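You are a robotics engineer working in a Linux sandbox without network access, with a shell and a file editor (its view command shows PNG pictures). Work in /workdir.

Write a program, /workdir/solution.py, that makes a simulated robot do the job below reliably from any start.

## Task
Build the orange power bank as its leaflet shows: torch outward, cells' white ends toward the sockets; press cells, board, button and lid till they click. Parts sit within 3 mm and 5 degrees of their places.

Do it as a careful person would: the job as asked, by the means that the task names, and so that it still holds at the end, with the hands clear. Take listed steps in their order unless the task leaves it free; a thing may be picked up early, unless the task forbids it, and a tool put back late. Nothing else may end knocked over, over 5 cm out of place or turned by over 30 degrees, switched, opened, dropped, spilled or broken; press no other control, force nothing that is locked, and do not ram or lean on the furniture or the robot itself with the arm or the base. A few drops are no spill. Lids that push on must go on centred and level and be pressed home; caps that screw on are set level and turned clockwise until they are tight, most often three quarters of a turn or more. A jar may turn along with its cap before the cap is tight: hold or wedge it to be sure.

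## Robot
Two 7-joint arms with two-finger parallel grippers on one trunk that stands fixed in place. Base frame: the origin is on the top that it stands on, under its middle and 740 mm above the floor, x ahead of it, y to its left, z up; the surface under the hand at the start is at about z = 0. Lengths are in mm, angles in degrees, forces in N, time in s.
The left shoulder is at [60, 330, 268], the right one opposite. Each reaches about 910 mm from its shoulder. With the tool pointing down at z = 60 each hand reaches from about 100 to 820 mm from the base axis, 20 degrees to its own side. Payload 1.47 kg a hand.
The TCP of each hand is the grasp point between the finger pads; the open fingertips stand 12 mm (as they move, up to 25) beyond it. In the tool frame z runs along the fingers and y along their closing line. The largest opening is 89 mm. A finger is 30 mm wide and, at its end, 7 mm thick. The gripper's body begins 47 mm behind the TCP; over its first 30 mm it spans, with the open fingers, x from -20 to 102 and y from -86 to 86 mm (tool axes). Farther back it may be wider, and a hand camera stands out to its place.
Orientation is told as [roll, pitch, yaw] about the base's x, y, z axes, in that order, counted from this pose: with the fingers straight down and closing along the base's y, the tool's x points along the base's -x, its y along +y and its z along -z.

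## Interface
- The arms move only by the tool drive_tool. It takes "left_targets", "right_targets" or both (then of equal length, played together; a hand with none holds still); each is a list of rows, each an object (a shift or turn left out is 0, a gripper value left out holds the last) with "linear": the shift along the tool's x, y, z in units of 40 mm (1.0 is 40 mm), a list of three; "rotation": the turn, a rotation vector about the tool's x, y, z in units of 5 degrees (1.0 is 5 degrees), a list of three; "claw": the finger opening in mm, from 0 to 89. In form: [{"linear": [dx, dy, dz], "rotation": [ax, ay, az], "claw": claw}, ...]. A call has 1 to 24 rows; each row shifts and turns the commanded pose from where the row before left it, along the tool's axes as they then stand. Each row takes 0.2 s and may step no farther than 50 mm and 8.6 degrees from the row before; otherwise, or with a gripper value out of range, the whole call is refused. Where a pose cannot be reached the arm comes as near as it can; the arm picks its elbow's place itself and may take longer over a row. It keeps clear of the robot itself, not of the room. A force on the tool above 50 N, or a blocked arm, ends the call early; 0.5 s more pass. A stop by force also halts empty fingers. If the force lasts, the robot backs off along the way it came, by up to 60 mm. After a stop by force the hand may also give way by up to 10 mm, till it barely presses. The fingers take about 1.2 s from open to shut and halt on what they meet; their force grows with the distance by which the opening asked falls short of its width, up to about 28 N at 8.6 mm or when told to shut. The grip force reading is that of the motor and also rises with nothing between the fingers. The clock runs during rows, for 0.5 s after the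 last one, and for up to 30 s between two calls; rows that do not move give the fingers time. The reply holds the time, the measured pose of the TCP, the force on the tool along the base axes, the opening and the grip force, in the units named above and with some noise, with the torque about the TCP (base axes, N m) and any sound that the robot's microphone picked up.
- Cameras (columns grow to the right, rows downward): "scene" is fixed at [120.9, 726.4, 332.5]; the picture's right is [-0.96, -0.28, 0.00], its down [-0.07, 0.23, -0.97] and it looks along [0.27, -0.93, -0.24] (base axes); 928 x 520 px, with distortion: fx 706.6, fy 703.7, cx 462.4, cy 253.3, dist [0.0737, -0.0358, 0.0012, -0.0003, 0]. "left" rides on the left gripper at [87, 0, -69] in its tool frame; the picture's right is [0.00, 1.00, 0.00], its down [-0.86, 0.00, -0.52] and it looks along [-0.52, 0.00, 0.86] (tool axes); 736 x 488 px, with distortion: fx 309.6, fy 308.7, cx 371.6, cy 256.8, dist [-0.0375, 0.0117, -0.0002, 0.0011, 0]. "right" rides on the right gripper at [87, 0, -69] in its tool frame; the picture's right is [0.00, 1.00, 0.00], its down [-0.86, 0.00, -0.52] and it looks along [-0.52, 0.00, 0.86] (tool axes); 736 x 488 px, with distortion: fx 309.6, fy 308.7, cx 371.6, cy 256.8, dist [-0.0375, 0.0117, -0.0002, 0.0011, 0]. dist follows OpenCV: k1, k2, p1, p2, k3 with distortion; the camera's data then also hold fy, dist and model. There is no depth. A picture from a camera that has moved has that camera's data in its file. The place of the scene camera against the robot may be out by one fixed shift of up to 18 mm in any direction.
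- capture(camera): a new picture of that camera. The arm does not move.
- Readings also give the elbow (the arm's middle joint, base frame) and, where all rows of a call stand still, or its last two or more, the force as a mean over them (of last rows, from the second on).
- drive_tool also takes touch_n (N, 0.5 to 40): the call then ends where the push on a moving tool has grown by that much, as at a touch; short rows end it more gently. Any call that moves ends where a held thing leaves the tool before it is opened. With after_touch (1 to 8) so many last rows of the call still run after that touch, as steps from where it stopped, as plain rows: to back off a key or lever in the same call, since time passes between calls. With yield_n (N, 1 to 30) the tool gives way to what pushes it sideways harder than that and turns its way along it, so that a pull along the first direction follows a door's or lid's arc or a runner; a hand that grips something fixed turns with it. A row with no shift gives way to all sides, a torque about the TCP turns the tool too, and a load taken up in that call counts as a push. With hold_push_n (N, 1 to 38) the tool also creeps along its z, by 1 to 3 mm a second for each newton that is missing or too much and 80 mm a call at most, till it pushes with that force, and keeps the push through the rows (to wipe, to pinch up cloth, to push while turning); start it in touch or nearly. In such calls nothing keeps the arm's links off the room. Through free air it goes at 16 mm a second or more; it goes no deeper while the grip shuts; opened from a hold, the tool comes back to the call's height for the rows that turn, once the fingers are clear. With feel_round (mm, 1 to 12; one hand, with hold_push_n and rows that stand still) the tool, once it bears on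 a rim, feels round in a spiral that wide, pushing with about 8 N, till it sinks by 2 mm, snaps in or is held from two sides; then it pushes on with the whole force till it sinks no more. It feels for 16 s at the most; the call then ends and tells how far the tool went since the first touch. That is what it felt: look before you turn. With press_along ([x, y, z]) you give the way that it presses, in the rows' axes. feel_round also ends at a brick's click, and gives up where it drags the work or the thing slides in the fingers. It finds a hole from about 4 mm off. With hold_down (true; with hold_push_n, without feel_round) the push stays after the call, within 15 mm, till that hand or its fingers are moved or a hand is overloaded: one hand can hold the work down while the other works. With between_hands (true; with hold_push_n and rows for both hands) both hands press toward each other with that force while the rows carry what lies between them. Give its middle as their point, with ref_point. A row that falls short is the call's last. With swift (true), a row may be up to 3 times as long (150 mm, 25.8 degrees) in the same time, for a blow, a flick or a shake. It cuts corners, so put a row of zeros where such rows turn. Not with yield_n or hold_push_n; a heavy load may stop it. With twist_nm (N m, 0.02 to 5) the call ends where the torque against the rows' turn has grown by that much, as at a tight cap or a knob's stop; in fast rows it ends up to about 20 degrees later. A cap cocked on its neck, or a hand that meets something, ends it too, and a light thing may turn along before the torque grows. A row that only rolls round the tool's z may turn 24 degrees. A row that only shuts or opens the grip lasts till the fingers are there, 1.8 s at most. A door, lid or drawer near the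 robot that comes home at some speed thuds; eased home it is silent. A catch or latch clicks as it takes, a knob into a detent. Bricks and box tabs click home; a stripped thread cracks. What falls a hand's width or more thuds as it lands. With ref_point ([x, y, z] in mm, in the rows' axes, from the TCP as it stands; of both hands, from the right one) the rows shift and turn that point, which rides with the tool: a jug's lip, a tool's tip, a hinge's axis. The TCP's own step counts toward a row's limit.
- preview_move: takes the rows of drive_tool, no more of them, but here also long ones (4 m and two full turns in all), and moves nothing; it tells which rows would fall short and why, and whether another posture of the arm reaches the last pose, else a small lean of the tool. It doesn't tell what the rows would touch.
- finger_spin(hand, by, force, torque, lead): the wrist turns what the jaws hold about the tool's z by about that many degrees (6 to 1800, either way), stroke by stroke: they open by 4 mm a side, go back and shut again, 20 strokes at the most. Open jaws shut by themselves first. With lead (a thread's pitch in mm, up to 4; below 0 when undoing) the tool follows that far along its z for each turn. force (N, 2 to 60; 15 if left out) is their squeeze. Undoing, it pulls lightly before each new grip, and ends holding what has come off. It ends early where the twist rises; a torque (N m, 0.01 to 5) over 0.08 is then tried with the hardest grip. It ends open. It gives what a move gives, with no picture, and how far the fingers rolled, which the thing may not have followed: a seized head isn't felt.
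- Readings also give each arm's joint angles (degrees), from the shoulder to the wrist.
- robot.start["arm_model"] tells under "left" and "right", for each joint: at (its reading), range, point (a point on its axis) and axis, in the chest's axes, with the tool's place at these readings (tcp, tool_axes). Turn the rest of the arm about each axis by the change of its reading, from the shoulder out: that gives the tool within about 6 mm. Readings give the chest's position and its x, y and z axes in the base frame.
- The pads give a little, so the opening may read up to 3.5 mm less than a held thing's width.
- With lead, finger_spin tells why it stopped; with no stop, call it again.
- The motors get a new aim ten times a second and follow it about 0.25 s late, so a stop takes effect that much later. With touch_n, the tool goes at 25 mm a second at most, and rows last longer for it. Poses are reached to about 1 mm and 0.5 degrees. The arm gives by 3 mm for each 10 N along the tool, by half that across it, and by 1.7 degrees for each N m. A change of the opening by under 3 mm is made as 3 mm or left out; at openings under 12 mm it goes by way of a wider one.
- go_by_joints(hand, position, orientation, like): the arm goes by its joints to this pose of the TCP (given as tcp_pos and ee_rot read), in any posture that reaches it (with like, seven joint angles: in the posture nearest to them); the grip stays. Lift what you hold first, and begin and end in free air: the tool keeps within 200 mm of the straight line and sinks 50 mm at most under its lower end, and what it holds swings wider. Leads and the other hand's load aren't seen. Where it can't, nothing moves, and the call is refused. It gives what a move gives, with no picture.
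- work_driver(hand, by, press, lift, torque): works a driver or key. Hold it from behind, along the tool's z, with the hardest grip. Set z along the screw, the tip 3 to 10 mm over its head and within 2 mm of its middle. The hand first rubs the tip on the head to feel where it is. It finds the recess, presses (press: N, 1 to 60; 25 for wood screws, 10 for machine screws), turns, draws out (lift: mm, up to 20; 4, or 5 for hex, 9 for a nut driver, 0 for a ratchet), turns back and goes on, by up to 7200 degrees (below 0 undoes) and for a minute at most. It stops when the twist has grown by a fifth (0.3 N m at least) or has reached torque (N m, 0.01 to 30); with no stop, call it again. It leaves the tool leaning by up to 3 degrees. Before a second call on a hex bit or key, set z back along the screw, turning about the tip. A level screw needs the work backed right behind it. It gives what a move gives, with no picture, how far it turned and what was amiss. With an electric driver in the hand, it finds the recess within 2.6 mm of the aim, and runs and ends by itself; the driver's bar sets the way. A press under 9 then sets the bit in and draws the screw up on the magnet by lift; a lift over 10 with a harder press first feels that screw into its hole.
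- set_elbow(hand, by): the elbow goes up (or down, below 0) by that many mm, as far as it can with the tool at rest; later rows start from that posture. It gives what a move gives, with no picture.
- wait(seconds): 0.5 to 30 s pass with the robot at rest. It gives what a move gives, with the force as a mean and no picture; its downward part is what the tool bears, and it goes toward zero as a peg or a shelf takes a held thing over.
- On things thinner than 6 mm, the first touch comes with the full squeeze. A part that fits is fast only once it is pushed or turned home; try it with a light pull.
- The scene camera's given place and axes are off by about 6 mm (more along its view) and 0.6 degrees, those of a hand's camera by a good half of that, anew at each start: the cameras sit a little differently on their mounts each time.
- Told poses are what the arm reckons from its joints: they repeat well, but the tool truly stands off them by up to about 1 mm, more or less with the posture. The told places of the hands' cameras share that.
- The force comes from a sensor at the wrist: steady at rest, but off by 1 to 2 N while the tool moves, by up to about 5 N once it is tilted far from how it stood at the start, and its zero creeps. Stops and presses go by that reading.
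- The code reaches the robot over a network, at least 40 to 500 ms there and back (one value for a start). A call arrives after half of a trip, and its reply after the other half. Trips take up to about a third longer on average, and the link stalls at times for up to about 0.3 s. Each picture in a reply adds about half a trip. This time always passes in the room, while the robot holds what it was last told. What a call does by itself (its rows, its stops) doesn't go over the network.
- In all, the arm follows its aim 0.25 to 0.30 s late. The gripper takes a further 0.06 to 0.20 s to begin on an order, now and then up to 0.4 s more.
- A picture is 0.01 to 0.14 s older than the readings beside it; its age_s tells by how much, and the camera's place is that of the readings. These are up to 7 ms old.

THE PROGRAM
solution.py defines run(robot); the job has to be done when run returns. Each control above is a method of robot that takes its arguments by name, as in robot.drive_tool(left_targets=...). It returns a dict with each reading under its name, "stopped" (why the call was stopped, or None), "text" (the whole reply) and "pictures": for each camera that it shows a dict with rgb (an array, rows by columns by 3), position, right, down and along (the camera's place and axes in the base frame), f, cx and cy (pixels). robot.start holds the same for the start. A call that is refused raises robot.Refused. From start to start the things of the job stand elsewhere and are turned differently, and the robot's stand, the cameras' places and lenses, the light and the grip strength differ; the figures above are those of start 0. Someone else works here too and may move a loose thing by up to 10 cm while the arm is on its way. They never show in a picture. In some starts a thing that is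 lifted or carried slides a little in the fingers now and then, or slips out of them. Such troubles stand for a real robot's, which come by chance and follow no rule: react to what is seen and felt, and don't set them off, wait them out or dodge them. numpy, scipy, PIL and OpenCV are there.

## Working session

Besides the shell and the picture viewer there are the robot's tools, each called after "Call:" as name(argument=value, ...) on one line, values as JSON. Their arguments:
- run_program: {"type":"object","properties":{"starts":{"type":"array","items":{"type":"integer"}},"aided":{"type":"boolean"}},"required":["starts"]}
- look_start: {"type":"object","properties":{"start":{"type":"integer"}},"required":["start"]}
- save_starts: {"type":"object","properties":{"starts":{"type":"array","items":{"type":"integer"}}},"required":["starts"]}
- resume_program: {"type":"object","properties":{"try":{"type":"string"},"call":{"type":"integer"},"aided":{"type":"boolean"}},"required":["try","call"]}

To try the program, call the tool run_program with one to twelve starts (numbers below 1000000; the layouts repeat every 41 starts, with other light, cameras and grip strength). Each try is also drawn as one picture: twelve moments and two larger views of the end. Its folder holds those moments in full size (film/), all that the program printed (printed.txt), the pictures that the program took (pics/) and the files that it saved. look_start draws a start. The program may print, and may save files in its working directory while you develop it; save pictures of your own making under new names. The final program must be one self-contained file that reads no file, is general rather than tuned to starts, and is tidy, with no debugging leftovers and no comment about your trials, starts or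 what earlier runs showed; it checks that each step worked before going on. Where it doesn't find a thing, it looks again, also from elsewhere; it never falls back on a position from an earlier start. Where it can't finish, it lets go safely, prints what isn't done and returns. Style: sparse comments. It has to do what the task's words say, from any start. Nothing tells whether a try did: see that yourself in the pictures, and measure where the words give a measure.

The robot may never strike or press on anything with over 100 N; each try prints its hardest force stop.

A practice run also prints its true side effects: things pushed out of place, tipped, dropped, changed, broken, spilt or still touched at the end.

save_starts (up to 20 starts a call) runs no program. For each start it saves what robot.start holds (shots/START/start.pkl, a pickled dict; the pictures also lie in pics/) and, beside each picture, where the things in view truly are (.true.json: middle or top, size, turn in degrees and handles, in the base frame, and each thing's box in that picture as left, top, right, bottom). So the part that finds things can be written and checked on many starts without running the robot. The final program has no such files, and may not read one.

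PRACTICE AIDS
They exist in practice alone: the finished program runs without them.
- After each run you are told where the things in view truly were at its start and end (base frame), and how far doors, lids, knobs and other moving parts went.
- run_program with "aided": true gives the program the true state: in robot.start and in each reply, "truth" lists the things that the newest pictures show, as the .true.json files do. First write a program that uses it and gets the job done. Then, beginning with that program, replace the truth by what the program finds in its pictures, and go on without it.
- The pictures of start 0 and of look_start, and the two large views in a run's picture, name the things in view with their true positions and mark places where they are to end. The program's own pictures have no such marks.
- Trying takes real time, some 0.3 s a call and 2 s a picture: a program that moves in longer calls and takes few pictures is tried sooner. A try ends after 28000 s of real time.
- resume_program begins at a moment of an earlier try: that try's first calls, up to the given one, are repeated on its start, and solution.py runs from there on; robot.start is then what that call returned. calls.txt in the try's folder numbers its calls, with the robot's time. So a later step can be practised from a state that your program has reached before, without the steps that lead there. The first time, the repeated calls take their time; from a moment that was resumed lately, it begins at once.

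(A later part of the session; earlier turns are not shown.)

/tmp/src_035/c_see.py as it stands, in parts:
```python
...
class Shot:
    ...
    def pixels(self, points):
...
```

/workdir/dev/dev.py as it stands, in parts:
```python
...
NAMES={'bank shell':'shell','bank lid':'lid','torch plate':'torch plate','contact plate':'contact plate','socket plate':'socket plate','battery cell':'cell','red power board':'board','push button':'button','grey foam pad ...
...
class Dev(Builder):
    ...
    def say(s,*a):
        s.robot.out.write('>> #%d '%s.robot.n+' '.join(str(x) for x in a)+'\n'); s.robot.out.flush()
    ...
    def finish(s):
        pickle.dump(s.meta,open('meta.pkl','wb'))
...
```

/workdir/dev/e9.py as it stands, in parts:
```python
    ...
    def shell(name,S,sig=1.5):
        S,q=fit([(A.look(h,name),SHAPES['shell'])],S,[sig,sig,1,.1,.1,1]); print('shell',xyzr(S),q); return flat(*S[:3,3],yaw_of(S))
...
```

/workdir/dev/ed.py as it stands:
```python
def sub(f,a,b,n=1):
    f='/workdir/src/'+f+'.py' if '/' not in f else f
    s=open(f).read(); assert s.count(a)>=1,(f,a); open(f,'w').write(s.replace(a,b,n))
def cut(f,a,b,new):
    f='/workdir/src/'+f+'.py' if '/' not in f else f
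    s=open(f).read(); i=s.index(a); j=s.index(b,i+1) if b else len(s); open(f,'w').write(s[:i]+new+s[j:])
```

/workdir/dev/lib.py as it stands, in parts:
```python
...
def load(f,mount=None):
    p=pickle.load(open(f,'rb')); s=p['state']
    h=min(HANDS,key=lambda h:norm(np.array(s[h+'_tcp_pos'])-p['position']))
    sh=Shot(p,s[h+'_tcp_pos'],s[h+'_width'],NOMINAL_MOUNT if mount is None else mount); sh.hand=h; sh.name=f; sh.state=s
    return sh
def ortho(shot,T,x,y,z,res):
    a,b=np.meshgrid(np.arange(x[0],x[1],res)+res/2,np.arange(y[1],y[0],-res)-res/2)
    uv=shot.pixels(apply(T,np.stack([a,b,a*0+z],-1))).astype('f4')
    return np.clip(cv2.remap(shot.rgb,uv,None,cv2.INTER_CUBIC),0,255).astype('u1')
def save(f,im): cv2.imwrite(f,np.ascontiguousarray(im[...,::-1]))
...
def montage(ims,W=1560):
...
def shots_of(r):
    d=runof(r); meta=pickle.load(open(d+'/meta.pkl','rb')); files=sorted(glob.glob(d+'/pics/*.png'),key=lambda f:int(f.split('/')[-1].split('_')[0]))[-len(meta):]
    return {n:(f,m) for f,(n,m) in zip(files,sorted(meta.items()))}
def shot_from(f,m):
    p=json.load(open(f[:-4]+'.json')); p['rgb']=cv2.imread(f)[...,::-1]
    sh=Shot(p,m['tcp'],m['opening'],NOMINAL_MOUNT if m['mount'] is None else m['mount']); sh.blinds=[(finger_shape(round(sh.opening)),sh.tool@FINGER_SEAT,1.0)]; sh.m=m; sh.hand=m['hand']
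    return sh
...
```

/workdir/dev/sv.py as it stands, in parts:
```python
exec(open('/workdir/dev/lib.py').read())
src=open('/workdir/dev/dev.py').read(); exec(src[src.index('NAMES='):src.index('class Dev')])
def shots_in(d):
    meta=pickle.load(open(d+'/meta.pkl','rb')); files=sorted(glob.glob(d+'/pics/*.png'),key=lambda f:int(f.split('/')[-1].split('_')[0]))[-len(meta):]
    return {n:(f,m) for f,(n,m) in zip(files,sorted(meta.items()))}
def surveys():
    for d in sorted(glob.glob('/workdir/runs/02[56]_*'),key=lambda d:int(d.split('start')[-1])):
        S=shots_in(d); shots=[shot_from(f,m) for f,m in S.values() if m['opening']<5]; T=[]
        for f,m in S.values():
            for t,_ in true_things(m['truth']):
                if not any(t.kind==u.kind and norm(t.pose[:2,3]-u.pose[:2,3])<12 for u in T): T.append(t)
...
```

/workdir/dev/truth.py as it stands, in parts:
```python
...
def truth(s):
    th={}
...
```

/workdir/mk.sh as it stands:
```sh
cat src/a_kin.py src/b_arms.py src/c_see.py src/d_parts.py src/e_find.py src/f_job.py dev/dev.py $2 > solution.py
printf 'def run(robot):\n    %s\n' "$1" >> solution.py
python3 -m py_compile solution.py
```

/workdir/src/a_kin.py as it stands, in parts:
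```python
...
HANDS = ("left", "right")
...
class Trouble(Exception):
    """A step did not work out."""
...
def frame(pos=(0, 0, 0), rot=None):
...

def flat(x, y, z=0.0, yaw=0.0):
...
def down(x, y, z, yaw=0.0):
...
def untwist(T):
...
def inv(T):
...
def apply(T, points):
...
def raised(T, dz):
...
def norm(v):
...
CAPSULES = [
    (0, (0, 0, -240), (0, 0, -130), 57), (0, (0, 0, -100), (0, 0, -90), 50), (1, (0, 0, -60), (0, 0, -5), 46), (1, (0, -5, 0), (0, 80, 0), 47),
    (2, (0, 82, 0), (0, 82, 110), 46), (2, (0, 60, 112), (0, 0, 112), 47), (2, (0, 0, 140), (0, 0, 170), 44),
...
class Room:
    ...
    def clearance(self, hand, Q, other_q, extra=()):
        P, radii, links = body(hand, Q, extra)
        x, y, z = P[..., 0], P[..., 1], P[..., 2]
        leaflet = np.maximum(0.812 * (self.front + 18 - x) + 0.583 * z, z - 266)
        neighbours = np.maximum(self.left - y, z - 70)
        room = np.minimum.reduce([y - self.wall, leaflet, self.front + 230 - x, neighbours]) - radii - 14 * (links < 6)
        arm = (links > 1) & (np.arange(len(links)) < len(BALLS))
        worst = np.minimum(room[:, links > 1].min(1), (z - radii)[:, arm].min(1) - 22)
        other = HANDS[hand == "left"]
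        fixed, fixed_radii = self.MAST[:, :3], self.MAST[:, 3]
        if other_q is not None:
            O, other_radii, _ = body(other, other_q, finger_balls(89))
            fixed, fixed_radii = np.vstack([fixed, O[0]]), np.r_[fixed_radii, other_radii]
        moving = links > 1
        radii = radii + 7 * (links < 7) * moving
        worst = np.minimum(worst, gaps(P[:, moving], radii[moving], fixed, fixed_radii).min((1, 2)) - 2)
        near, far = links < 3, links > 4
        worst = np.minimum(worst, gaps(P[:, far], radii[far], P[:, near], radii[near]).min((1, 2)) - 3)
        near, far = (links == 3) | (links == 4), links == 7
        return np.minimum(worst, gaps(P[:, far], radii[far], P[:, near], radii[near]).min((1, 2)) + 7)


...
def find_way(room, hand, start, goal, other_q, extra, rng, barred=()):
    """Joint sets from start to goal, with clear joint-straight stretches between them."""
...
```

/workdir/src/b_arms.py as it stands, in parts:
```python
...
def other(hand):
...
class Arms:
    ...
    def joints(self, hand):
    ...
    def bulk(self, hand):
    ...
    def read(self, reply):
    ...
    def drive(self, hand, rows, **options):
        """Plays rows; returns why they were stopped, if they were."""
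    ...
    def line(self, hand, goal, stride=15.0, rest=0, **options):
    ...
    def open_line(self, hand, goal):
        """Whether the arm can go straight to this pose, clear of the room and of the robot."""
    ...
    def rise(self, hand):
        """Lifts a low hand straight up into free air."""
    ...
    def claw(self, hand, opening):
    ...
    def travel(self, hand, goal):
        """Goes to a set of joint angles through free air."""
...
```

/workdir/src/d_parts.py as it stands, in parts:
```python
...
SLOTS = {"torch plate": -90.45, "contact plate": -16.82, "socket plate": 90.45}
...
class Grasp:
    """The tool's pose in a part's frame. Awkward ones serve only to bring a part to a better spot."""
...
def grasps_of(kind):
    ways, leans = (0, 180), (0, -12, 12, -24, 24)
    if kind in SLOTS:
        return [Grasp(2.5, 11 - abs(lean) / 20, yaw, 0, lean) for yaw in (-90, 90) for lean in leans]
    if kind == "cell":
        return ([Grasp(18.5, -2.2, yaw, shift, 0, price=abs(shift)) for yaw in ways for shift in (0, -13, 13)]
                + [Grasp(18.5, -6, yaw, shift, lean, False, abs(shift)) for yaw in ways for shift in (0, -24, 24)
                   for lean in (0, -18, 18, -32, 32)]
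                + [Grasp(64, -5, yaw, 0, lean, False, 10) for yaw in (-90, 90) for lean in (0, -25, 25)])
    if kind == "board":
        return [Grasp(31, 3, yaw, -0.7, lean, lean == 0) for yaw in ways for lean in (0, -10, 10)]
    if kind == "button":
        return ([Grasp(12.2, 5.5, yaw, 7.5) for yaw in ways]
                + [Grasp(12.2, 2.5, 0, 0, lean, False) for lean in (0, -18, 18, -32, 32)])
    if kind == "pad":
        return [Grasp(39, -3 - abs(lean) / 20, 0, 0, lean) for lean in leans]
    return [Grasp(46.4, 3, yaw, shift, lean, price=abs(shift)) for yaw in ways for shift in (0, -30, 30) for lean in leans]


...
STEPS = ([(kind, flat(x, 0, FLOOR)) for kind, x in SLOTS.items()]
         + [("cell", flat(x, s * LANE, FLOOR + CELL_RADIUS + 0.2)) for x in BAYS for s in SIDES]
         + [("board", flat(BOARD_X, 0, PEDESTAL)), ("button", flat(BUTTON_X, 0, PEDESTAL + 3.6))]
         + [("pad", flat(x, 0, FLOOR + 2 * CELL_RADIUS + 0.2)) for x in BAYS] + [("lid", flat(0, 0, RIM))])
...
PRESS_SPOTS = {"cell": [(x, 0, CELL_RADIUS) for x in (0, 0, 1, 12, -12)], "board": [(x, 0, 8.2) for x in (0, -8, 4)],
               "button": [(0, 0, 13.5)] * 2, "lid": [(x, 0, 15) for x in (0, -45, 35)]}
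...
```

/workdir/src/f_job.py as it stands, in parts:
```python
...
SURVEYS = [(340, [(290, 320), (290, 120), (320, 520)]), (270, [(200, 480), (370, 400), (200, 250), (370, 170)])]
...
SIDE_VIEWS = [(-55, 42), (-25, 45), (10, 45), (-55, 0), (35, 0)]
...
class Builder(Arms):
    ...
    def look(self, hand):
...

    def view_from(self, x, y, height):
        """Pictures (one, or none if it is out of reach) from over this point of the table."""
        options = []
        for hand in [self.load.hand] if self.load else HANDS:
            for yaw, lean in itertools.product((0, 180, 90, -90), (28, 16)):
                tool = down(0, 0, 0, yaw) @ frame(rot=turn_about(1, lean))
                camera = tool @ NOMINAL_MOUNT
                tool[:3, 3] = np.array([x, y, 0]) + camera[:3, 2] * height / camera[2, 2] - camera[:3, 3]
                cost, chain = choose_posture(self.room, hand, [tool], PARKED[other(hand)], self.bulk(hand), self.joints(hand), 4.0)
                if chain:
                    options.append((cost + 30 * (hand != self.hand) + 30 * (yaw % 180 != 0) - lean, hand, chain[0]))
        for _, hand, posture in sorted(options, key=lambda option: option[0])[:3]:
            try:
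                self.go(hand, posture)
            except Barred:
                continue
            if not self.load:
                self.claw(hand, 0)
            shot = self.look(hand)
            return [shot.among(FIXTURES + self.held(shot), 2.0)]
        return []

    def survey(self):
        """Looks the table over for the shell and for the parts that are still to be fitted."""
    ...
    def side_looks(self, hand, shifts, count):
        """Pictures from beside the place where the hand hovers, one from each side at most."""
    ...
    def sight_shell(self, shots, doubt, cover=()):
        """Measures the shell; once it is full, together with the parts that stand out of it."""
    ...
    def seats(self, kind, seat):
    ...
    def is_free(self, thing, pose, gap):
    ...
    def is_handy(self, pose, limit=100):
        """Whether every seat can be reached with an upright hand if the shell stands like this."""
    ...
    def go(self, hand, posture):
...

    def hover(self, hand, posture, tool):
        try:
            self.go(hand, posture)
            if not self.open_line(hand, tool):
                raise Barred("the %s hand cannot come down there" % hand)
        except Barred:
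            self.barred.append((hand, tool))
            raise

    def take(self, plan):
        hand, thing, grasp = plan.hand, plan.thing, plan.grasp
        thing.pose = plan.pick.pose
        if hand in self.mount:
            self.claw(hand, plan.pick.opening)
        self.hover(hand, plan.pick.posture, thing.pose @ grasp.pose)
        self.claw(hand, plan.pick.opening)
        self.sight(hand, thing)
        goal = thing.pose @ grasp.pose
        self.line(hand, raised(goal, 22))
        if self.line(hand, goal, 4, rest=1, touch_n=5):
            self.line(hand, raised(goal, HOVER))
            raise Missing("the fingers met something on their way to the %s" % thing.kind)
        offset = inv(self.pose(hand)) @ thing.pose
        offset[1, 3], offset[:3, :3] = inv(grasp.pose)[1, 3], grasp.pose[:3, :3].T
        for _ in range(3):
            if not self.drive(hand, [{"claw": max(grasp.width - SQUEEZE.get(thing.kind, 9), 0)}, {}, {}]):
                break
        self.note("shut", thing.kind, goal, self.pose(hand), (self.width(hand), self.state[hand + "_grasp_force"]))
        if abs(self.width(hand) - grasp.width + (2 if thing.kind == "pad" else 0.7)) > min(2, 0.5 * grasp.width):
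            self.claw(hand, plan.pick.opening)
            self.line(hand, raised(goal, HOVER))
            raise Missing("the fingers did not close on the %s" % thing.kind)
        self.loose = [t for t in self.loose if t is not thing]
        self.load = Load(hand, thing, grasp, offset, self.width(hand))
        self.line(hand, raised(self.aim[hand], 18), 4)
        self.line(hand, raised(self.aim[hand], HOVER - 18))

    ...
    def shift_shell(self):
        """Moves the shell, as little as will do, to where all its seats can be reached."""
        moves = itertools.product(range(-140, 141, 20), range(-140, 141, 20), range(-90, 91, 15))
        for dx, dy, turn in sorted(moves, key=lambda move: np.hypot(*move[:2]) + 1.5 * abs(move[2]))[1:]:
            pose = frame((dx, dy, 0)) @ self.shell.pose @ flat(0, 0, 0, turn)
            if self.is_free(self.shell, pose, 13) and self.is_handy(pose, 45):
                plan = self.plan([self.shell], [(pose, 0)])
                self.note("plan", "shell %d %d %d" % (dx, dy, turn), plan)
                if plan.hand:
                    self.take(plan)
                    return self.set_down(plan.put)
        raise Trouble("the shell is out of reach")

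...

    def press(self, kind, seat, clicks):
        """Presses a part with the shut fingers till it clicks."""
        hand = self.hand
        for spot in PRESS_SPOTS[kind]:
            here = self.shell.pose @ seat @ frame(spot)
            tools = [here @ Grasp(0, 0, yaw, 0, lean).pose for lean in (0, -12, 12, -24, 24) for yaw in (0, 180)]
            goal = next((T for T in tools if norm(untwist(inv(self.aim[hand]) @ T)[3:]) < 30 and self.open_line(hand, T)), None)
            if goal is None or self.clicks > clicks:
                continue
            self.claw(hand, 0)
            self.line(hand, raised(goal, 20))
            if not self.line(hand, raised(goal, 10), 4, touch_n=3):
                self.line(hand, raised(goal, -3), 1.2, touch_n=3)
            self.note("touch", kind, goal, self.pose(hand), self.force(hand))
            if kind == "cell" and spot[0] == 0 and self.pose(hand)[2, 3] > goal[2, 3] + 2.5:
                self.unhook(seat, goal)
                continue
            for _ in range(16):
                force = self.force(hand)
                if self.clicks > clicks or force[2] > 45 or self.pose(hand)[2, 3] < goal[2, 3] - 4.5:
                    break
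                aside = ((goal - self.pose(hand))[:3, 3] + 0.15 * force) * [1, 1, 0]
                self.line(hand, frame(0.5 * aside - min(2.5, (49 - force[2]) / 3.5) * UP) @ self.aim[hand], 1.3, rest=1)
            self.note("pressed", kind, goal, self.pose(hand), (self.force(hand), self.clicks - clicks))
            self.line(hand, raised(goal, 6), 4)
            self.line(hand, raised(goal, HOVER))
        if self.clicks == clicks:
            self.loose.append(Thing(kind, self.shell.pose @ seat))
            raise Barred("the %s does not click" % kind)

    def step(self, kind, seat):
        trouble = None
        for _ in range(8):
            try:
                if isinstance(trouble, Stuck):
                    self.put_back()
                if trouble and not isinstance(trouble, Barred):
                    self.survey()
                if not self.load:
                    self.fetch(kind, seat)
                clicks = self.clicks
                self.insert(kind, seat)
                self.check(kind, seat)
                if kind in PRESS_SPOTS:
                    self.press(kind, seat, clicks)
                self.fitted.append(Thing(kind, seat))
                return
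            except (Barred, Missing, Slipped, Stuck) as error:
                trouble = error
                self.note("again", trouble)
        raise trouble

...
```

```bash
cd /workdir && cat dev/sv1.py; cat dev/s.py; grep -E "^#5(4[89]|5[0-9]|6[0-3]) capture" runs/038_start16/log.txt; python3 dev/s.py 038_start16 1 - 553r 556r 2>&1 | tail -1; grep -E "capture" runs/038_start10/log.txt | awk '{print $1}' | head -14 | tr '\n' ' '
```

```text
exec(open('/workdir/dev/sv.py').read()); exec(open('/workdir/src/e_find.py').read())
sel=list(map(int,sys.argv[1:]))
for s,shots,room,T in surveys():
    if sel and s not in sel: continue
    t0=time.time(); C=Chart([x.among(FIXTURES) for x in shots],room); o=[]
    def err(k,P):
        t=min([t for t in T if t.kind==k],key=lambda t:norm(t.pose[:2,3]-P[:2,3]),default=None)
        if t is None: return 99,0,0
        return norm(t.pose[:2,3]-P[:2,3]),t.pose[2,3]-P[2,3],wrap(yaw_of(t.pose)-yaw_of(P),{'button':.01,'cell rest':180,'pad rest':180,'pad':180}.get(k,360))
    def note(w,k,sc,share,P):
        if w=='confirm' or k=='contact plate': o.append(k[:3]+' %.2f/%.2f'%(sc,share))
    C.note=note; rests={}
    sh,loose=take_stock(C,[],collections.Counter(k for k,_ in STEPS),rests)
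    bad=['%s[%.0f,%.0f,%.0f]'%(t.kind,*e) for t in sh+loose+list(rests.values()) for e in [err(t.kind,t.pose)] if e[0]>2.8 or abs(e[1])>2.8 or abs(e[2])>2.5]
    print(s,'%.0fs'%(time.time()-t0),len(sh),len(loose),len(rests),C.gap(),*o,bad)
# usage: s.py run scale crop|- n n n
exec(open('/workdir/dev/lib.py').read())
import os
if os.path.exists('pics/t.png'): os.remove('pics/t.png')
S=shots_of(sys.argv[1]); sc=float(sys.argv[2]); crop=(0,0,736,488) if sys.argv[3]=='-' else tuple(map(int,sys.argv[3].split(','))); ims=[]
for a in sys.argv[4:]:
    raw=a.endswith('r'); n=max(k for k in S if k<=int(a.rstrip('r'))); sh=shot_from(*S[n])
    items=[] if raw else [(SHAPES[k],b) for w,k,_,b in sh.m['fits']]
    x0,y0,x1,y1=crop; im=cv2.resize((255*(sh.rgb[y0:y1,x0:x1]/255)**.8).astype('u1'),None,fx=sc,fy=sc,interpolation=cv2.INTER_CUBIC)
    for k,(shape,pose) in enumerate(items):
        for u in visible_edges(sh,shape,pose)[1]: cv2.circle(im,tuple((((u-[x0,y0]+.5)*sc-.5)*16).astype(int).tolist()),10,[(0,255,0),(255,0,255),(255,255,0)][k%3],-1,cv2.LINE_AA,4)
    cv2.putText(im,str(n),(4,16),0,.55,(255,255,0),2); ims.append(im)
save('pics/t.png',montage(ims))
#554 capture None {'camera': 'right'}
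#557 capture None {'camera': 'right'}
#560 capture None {'camera': 'right'}
#563 capture None {'camera': 'right'}
#6 #9 #12 #15 #19 #23 #32 #37 #40 #51 #55 #59 #64 #72 
```

```bash
cd /workdir && python3 dev/s.py 038_start16 1 - 554r 557r; cp pics/t.png pics/t1.png; python3 dev/s.py 038_start10 1 - 51r 55r 59r 64r; cp pics/t.png pics/t2.png; sed -n 30,80p dev/lib.py
```

```text
    for k,uv in enumerate(pts):
        for u in uv: cv2.circle(im,tuple((((u-[x0,y0]+.5)*sc-.5)*16).astype(int).tolist()),14,[(0,255,0),(255,0,255),(255,255,0),(0,255,255)][k%4],-1,cv2.LINE_AA,4)
    return im
def montage(ims,W=1560):
    rows=[];cur=[]
    for im in ims:
        if cur and sum(i.shape[1] for i in cur)+im.shape[1]>W: rows.append(cur);cur=[]
        cur.append(im)
    rows.append(cur); R=[]
    for r in rows:
        h=max(i.shape[0] for i in r); R.append(np.hstack([cv2.copyMakeBorder(i,0,h-i.shape[0],0,2,0) for i in r]))
    w=max(r.shape[1] for r in R)
    return np.vstack([cv2.copyMakeBorder(r,0,2,0,w-r.shape[1],0) for r in R])
def runof(r): return sorted(glob.glob('/workdir/runs/%03d_*'%int(r)))[0]
def shots_of(r):
    d=runof(r); meta=pickle.load(open(d+'/meta.pkl','rb')); files=sorted(glob.glob(d+'/pics/*.png'),key=lambda f:int(f.split('/')[-1].split('_')[0]))[-len(meta):]
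    return {n:(f,m) for f,(n,m) in zip(files,sorted(meta.items()))}
def shot_from(f,m):
    p=json.load(open(f[:-4]+'.json')); p['rgb']=cv2.imread(f)[...,::-1]
    sh=Shot(p,m['tcp'],m['opening'],NOMINAL_MOUNT if m['mount'] is None else m['mount']); sh.blinds=[(finger_shape(round(sh.opening)),sh.tool@FINGER_SEAT,1.0)]; sh.m=m; sh.hand=m['hand']
    return sh
def runof(r): return sorted(glob.glob('/workdir/runs/%03d_*'%int(r)))[0] if str(r).isdigit() else '/workdir/runs/'+r
```

View /workdir/pics/t1.png

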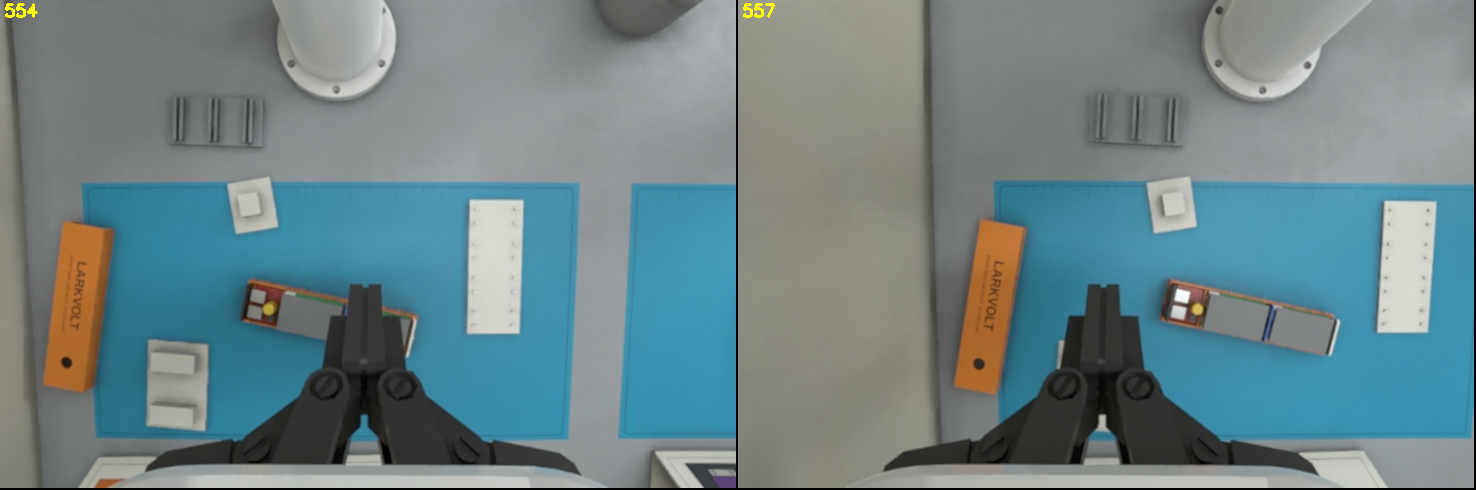

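View /workdir/pics/t2.png

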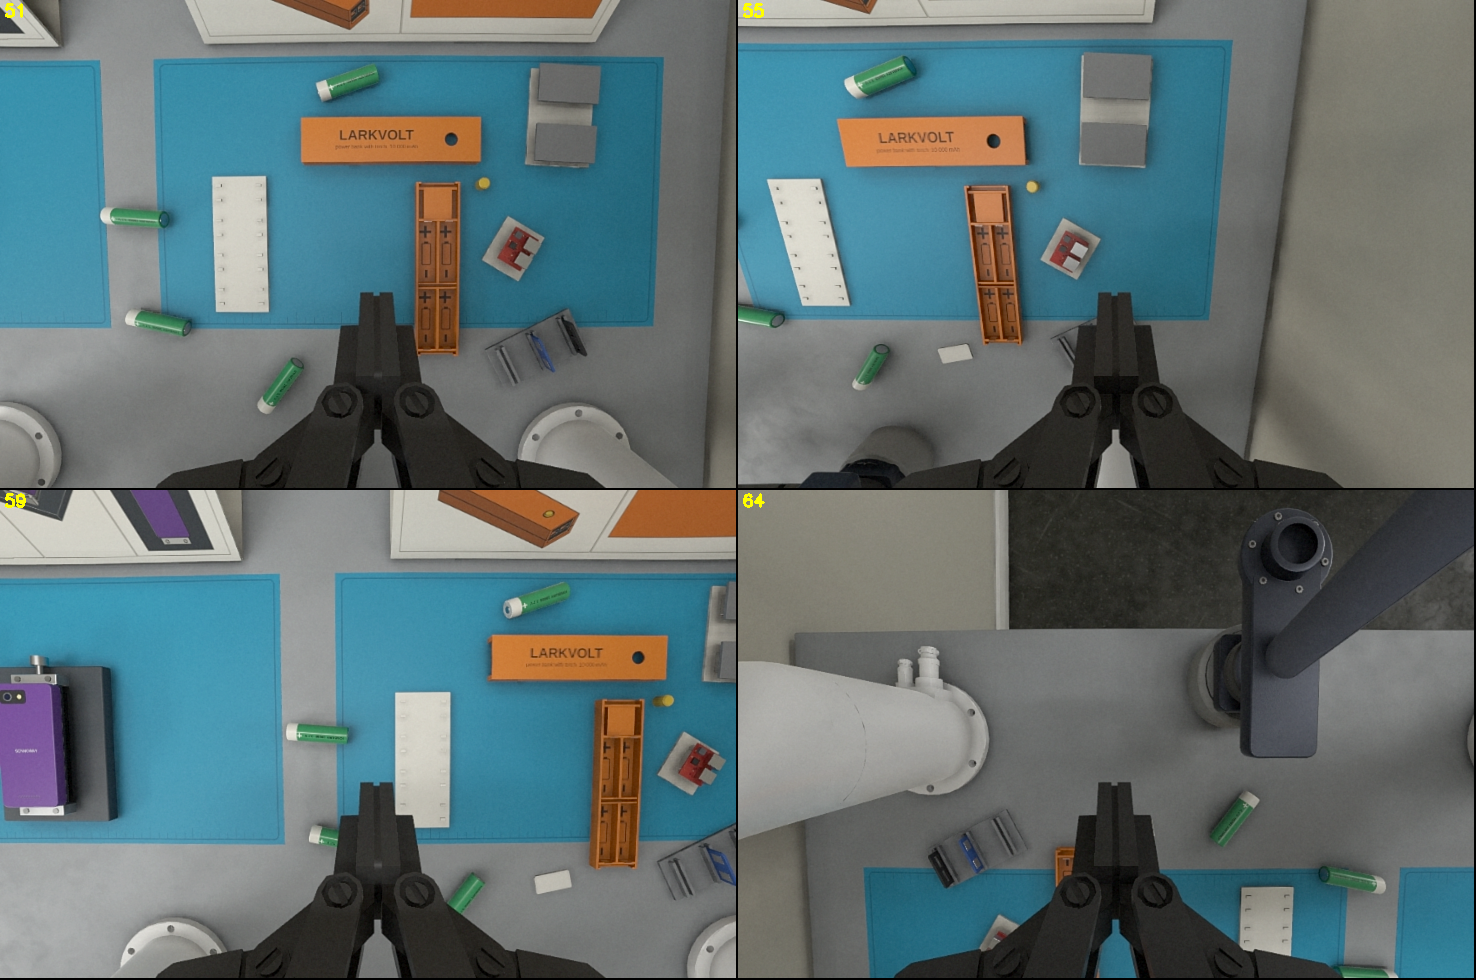

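```bash
cd /workdir && cat > dev/p6.py <<'E'
exec(open('/workdir/dev/lib.py').read())
ims={}
for r in ('038_start0','038_start5','038_start18','038_start11','038_start16','038_start19'):
    S=shots_of(r); ns=sorted(S)
    for a,n in enumerate(ns):
        for w,k,_,T in S[n][1]['fits']:
            if w=='sight' and (k in SLOTS or k=='button'):
                for m in ns[a-2:a+1]:
                    sh=shot_from(*S[m]); eye=apply(inv(T),sh.camera[:3,3])
                    if norm(eye)>250: continue
                    if k=='button':
                        uv=sh.pixels(apply(T,[(0,0,7)]))[0].astype(int); im=cv2.resize(sh.rgb[uv[1]-25:uv[1]+25,uv[0]-25:uv[0]+25].astype('u1'),None,fx=3.4,fy=3.4,interpolation=cv2.INTER_CUBIC); ims.setdefault((k,0),[]).append((0,im)); continue
                    if abs(eye[0])<25: continue
                    s=np.sign(eye[0]); F=T@frame((s*1.25,0,10.5),np.array([[0,s,0],[0,0,1],[s,0,0]]).T)
                    im=ortho(sh,F,(-24,24),(-14,14),0,1/6); ims.setdefault((k,s),[]).append((-abs(eye[0])/norm(eye),(255*(im/255)**.7).astype('u1')))
out=[]
for k in sorted(ims):
    for _,im in sorted(ims[k],key=lambda x:x[0])[:2+(k[0]=='button')]:
        im=im.copy(); cv2.putText(im,'%s %d'%(k[0][:7],k[1]),(2,12),0,.45,(255,255,0)); out.append(im)
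save('pics/t.png',montage(out,1200))
E
python3 dev/p6.py
```

```text
Traceback (most recent call last):
  File "/workdir/dev/p6.py", line 12, in <module>
    uv=sh.pixels(apply(T,[(0,0,7)]))[0].astype(int); im=cv2.resize(sh.rgb[uv[1]-25:uv[1]+25,uv[0]-25:uv[0]+25].astype('u1'),None,fx=3.4,fy=3.4,interpolation=cv2.INTER_CUBIC); ims.setdefault((k,0),[]).append((0,im)); continue
                                                        ~~~~~~~~~~^^^^^^^^^^^^^^^^^^^^^^^^^^^^^^^^^^^^^^^^^^^^^^^^^^^^^^^^^^^^^^^^^^^^^^^^^^^^^^^^^^^^^^^^^^^^^^^^^^^^^^^^^^^
cv2.error: OpenCV(4.12.0) /io/opencv/modules/imgproc/src/resize.cpp:4208: error: (-215:Assertion failed) !ssize.empty() in function 'resize'
```

View /workdir/pics/t.png

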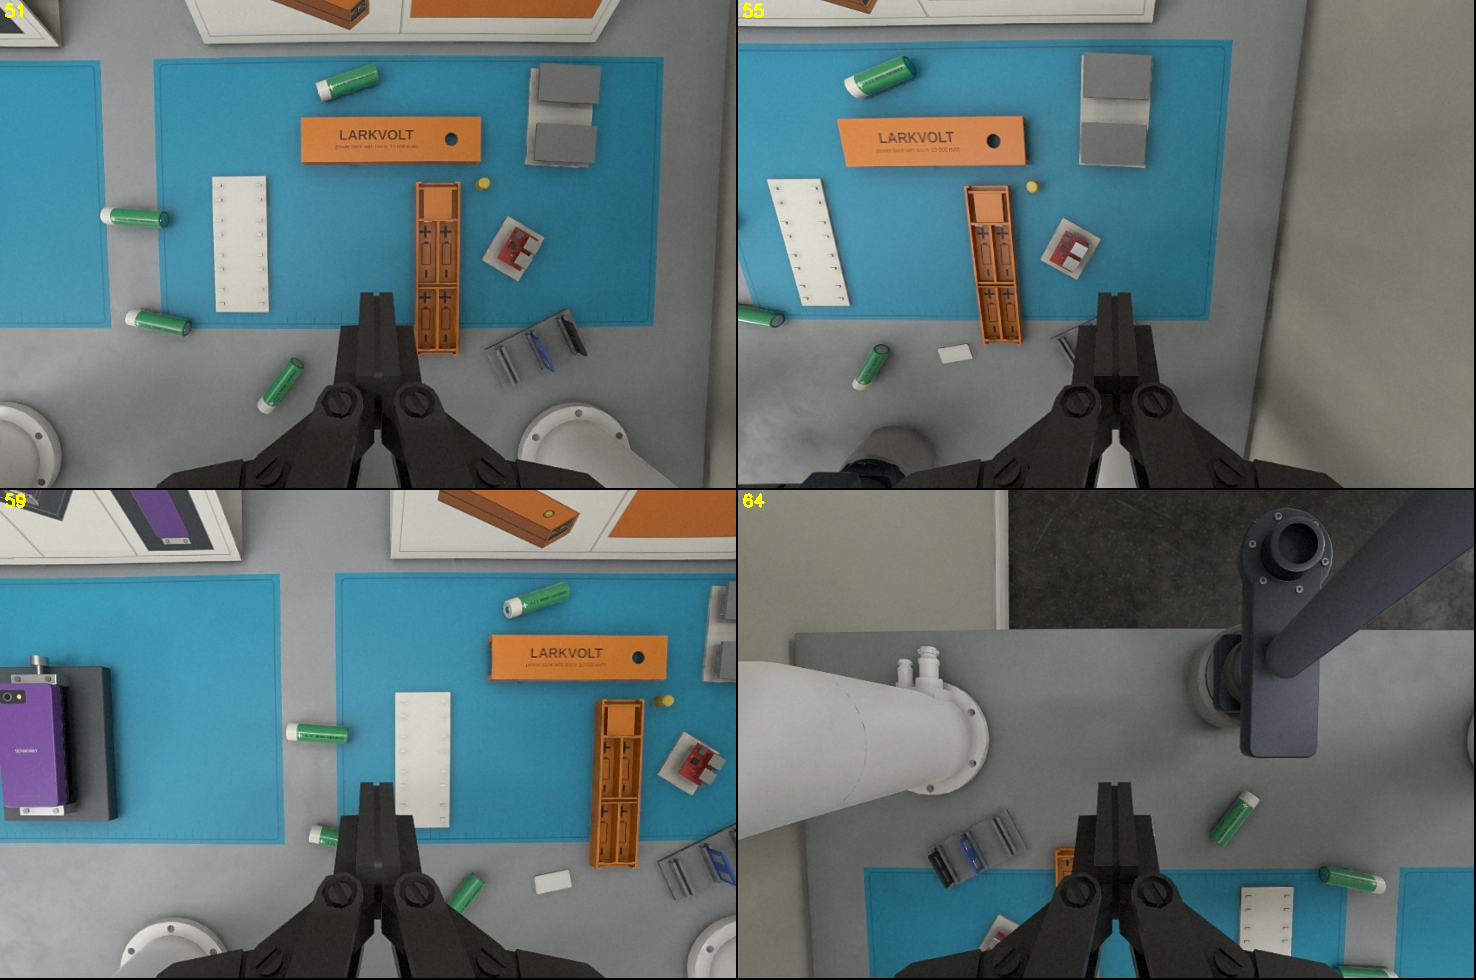

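```bash
cd /workdir && sed -i "s/if norm(eye)>250: continue/if norm(eye)>250 or not sh.shows(apply(T,[(0,0,7)]))[0] or (k=='button' and m!=n): continue/" dev/p6.py && python3 dev/p6.py
```

```text
(no output)
```

View /workdir/pics/t.png

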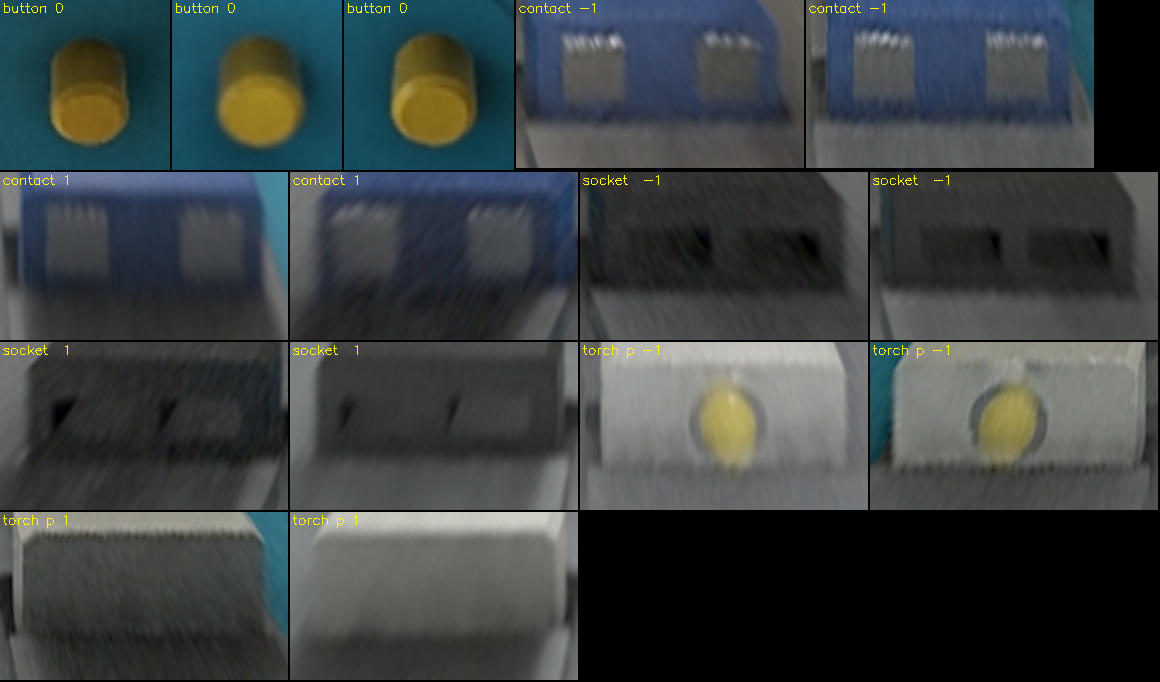

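```bash
cd /workdir && python3 - <<'E'
exec(open('/workdir/dev/ed.py').read())
sub('a_kin','np.maximum(0.812 * (self.front + 18 - x) + 0.583 * z, z - 266)','np.maximum(0.87 * (self.front + 14 - x) + 0.49 * z, z - 268)')
sub('a_kin','(0, (0, 0, -240), (0, 0, -130), 57), (0, (0, 0, -100), (0, 0, -90), 50)','(0, (0, 0, -240), (0, 0, -130), 60), (0, (0, 0, -100), (0, 0, -90), 54)')
sub('d_parts','for lean in (0, -18, 18, -32, 32)])\n    if kind == "pad"','for lean in (0, -18, 18, -32, 32, 45)])\n    if kind == "pad"')
# calibrate in the open
sub('f_job','''    def view_from(self, x, y, height):''','''    def view_from(self, x, y, height, hands=HANDS):''')
sub('f_job','for hand in [self.load.hand] if self.load else HANDS:','for hand in [self.load.hand] if self.load else hands:')
sub('f_job','''        if hand in self.mount:
            self.claw(hand, plan.pick.opening)
        self.hover(hand, plan.pick.posture, thing.pose @ grasp.pose)
        self.claw(hand, plan.pick.opening)
''','''        self.make_ready(hand, plan.pick.opening)
        self.hover(hand, plan.pick.posture, thing.pose @ grasp.pose)
        self.claw(hand, plan.pick.opening)
''')
sub('f_job','''    def hover(self''','''    def make_ready(self, hand, opening):
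        if hand not in self.mount:
            self.view_from(330, self.room.mat_right + 280, 300, [hand])
        self.claw(hand, opening)

    def hover(self''')
cut('f_job','''        for dx, dy, turn in sorted(moves''','''                plan = self.plan([self.shell]''','''        moves = sorted(moves, key=lambda move: np.hypot(*move[:2]) + 1.5 * abs(move[2]))[1:]
        for gap, (dx, dy, turn) in itertools.product((28, 13), moves):
            pose = frame((dx, dy, 0)) @ self.shell.pose @ flat(0, 0, 0, turn)
            if self.is_free(self.shell, pose, gap) and self.is_handy(pose, 45):
''')
cut('f_job','''    def press(self''','''            self.line(hand, raised(goal, 20))''','''    def poise(self, spot):
        """Brings a shut hand over a spot and returns the tool's pose for pressing there."""
        grasps = [Grasp(0, 0, yaw, 0, lean) for lean in (0, -12, 12, -24, 24) for yaw in (0, 180)]
        for tool in (spot @ grasp.pose for grasp in grasps):
            if norm(untwist(inv(self.aim[self.hand]) @ tool)[3:]) < 30 and self.open_line(self.hand, tool):
                self.claw(self.hand, 0)
                return tool
        options = [(*self.posture(hand, spot @ grasp.pose, 0, self.joints(hand)), hand, grasp) for hand in HANDS for grasp in grasps]
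        for _, posture, hand, grasp in sorted((o for o in options if o[1] is not None), key=lambda o: o[0] + o[3].price):
            with contextlib.suppress(Barred):
                self.make_ready(hand, 0)
                self.hover(hand, posture, spot @ grasp.pose)
                before = self.shell.pose
                self.sight_shell([self.look(hand)], 2.5)
                return self.shell.pose @ inv(before) @ spot @ grasp.pose
        raise Trouble("no hand reaches the spot to be pressed")

    def press(self, kind, seat, clicks):
        """Presses a part with the shut fingers till it clicks."""
        for spot in PRESS_SPOTS[kind]:
            if self.clicks > clicks:
                return
            goal = self.poise(self.shell.pose @ seat @ frame(spot))
            hand = self.hand
''')
sub('f_job','for _ in range(8):\n            try:','for _ in range(14):\n            try:')
E
cat > dev/x6.py <<'E'
def probe(robot):
    B=Dev(robot); rng=np.random.default_rng(int(abs(robot.start['left_tcp_pos'][0]*10))); B.survey(); drops=[]
    for i in (0,1,2,7,8,9,11):
        kind,seat=STEPS[i]
        try:
            plan=B.plan([t for t in B.loose if t.kind==kind],B.seats(kind,seat))
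            if not plan.hand: continue
            B.take(plan); h=plan.hand; u=rng.uniform()
            if u<0.35: B.line(h,raised(B.aim[h],-rng.uniform(0,20))); how='pick'
            else:
                q0=B.joints(h); way=find_way(B.room,h,q0,plan.put.posture,B.joints(other(h)),B.bulk(h),rng); f=min(1,(u-0.35)/0.55)*(len(way)-1); k=min(int(f),len(way)-2)
                B.travel(h,way[k]+(f-k)*(way[k+1]-way[k])); how='way %.2f'%(f/(len(way)-1))
            B.load=None; B.drive(h,[{'claw':plan.grasp.width+5},{},{}]); drops.append((kind,how,B.pose(h)[:3,3].round()))
            B.line(h,raised(B.aim[h],25))
        except Trouble as e: print(kind,e); B.rise(B.hand)
    B.say('MESS'); truth={}
    for height,spots in SURVEYS:
        for x,y in spots:
            B.view_from(x,B.room.mat_right+y,height)
            for t in B.robot.truth: truth[t['name'],round(t['centre'][0]/20),round(t['centre'][1]/20)]=t
    for kind,how,p in drops:
        T=[t for t in truth.values() if any(n in t['name'] and v==kind and 'rest' not in t['name'] for n,v in NAMES.items())]
        if not T: print(kind,how,p,'unseen'); continue
        t=min(T,key=lambda t:norm(np.array(t['centre'])-p)); print(kind,how,p,'->',t['centre'],'tilt',t['tilt'])
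        if kind in SLOTS or t['tilt']>8:
            for yaw in (0,180,90,-90):
                h=B.hand; c,q=B.posture(h,down(*t['centre'][:2],t['centre'][2]+32,yaw),52,B.joints(h))
                if q is not None:
                    try: B.go(h,q); B.claw(h,52); B.say('CLOSE',kind); B.side_looks(h,SIDE_VIEWS,2); B.look(h); break
                    except Barred: pass
    B.finish()
E
sh mk.sh 'probe(robot)' dev/x6.py
```

```text
(no output)
```

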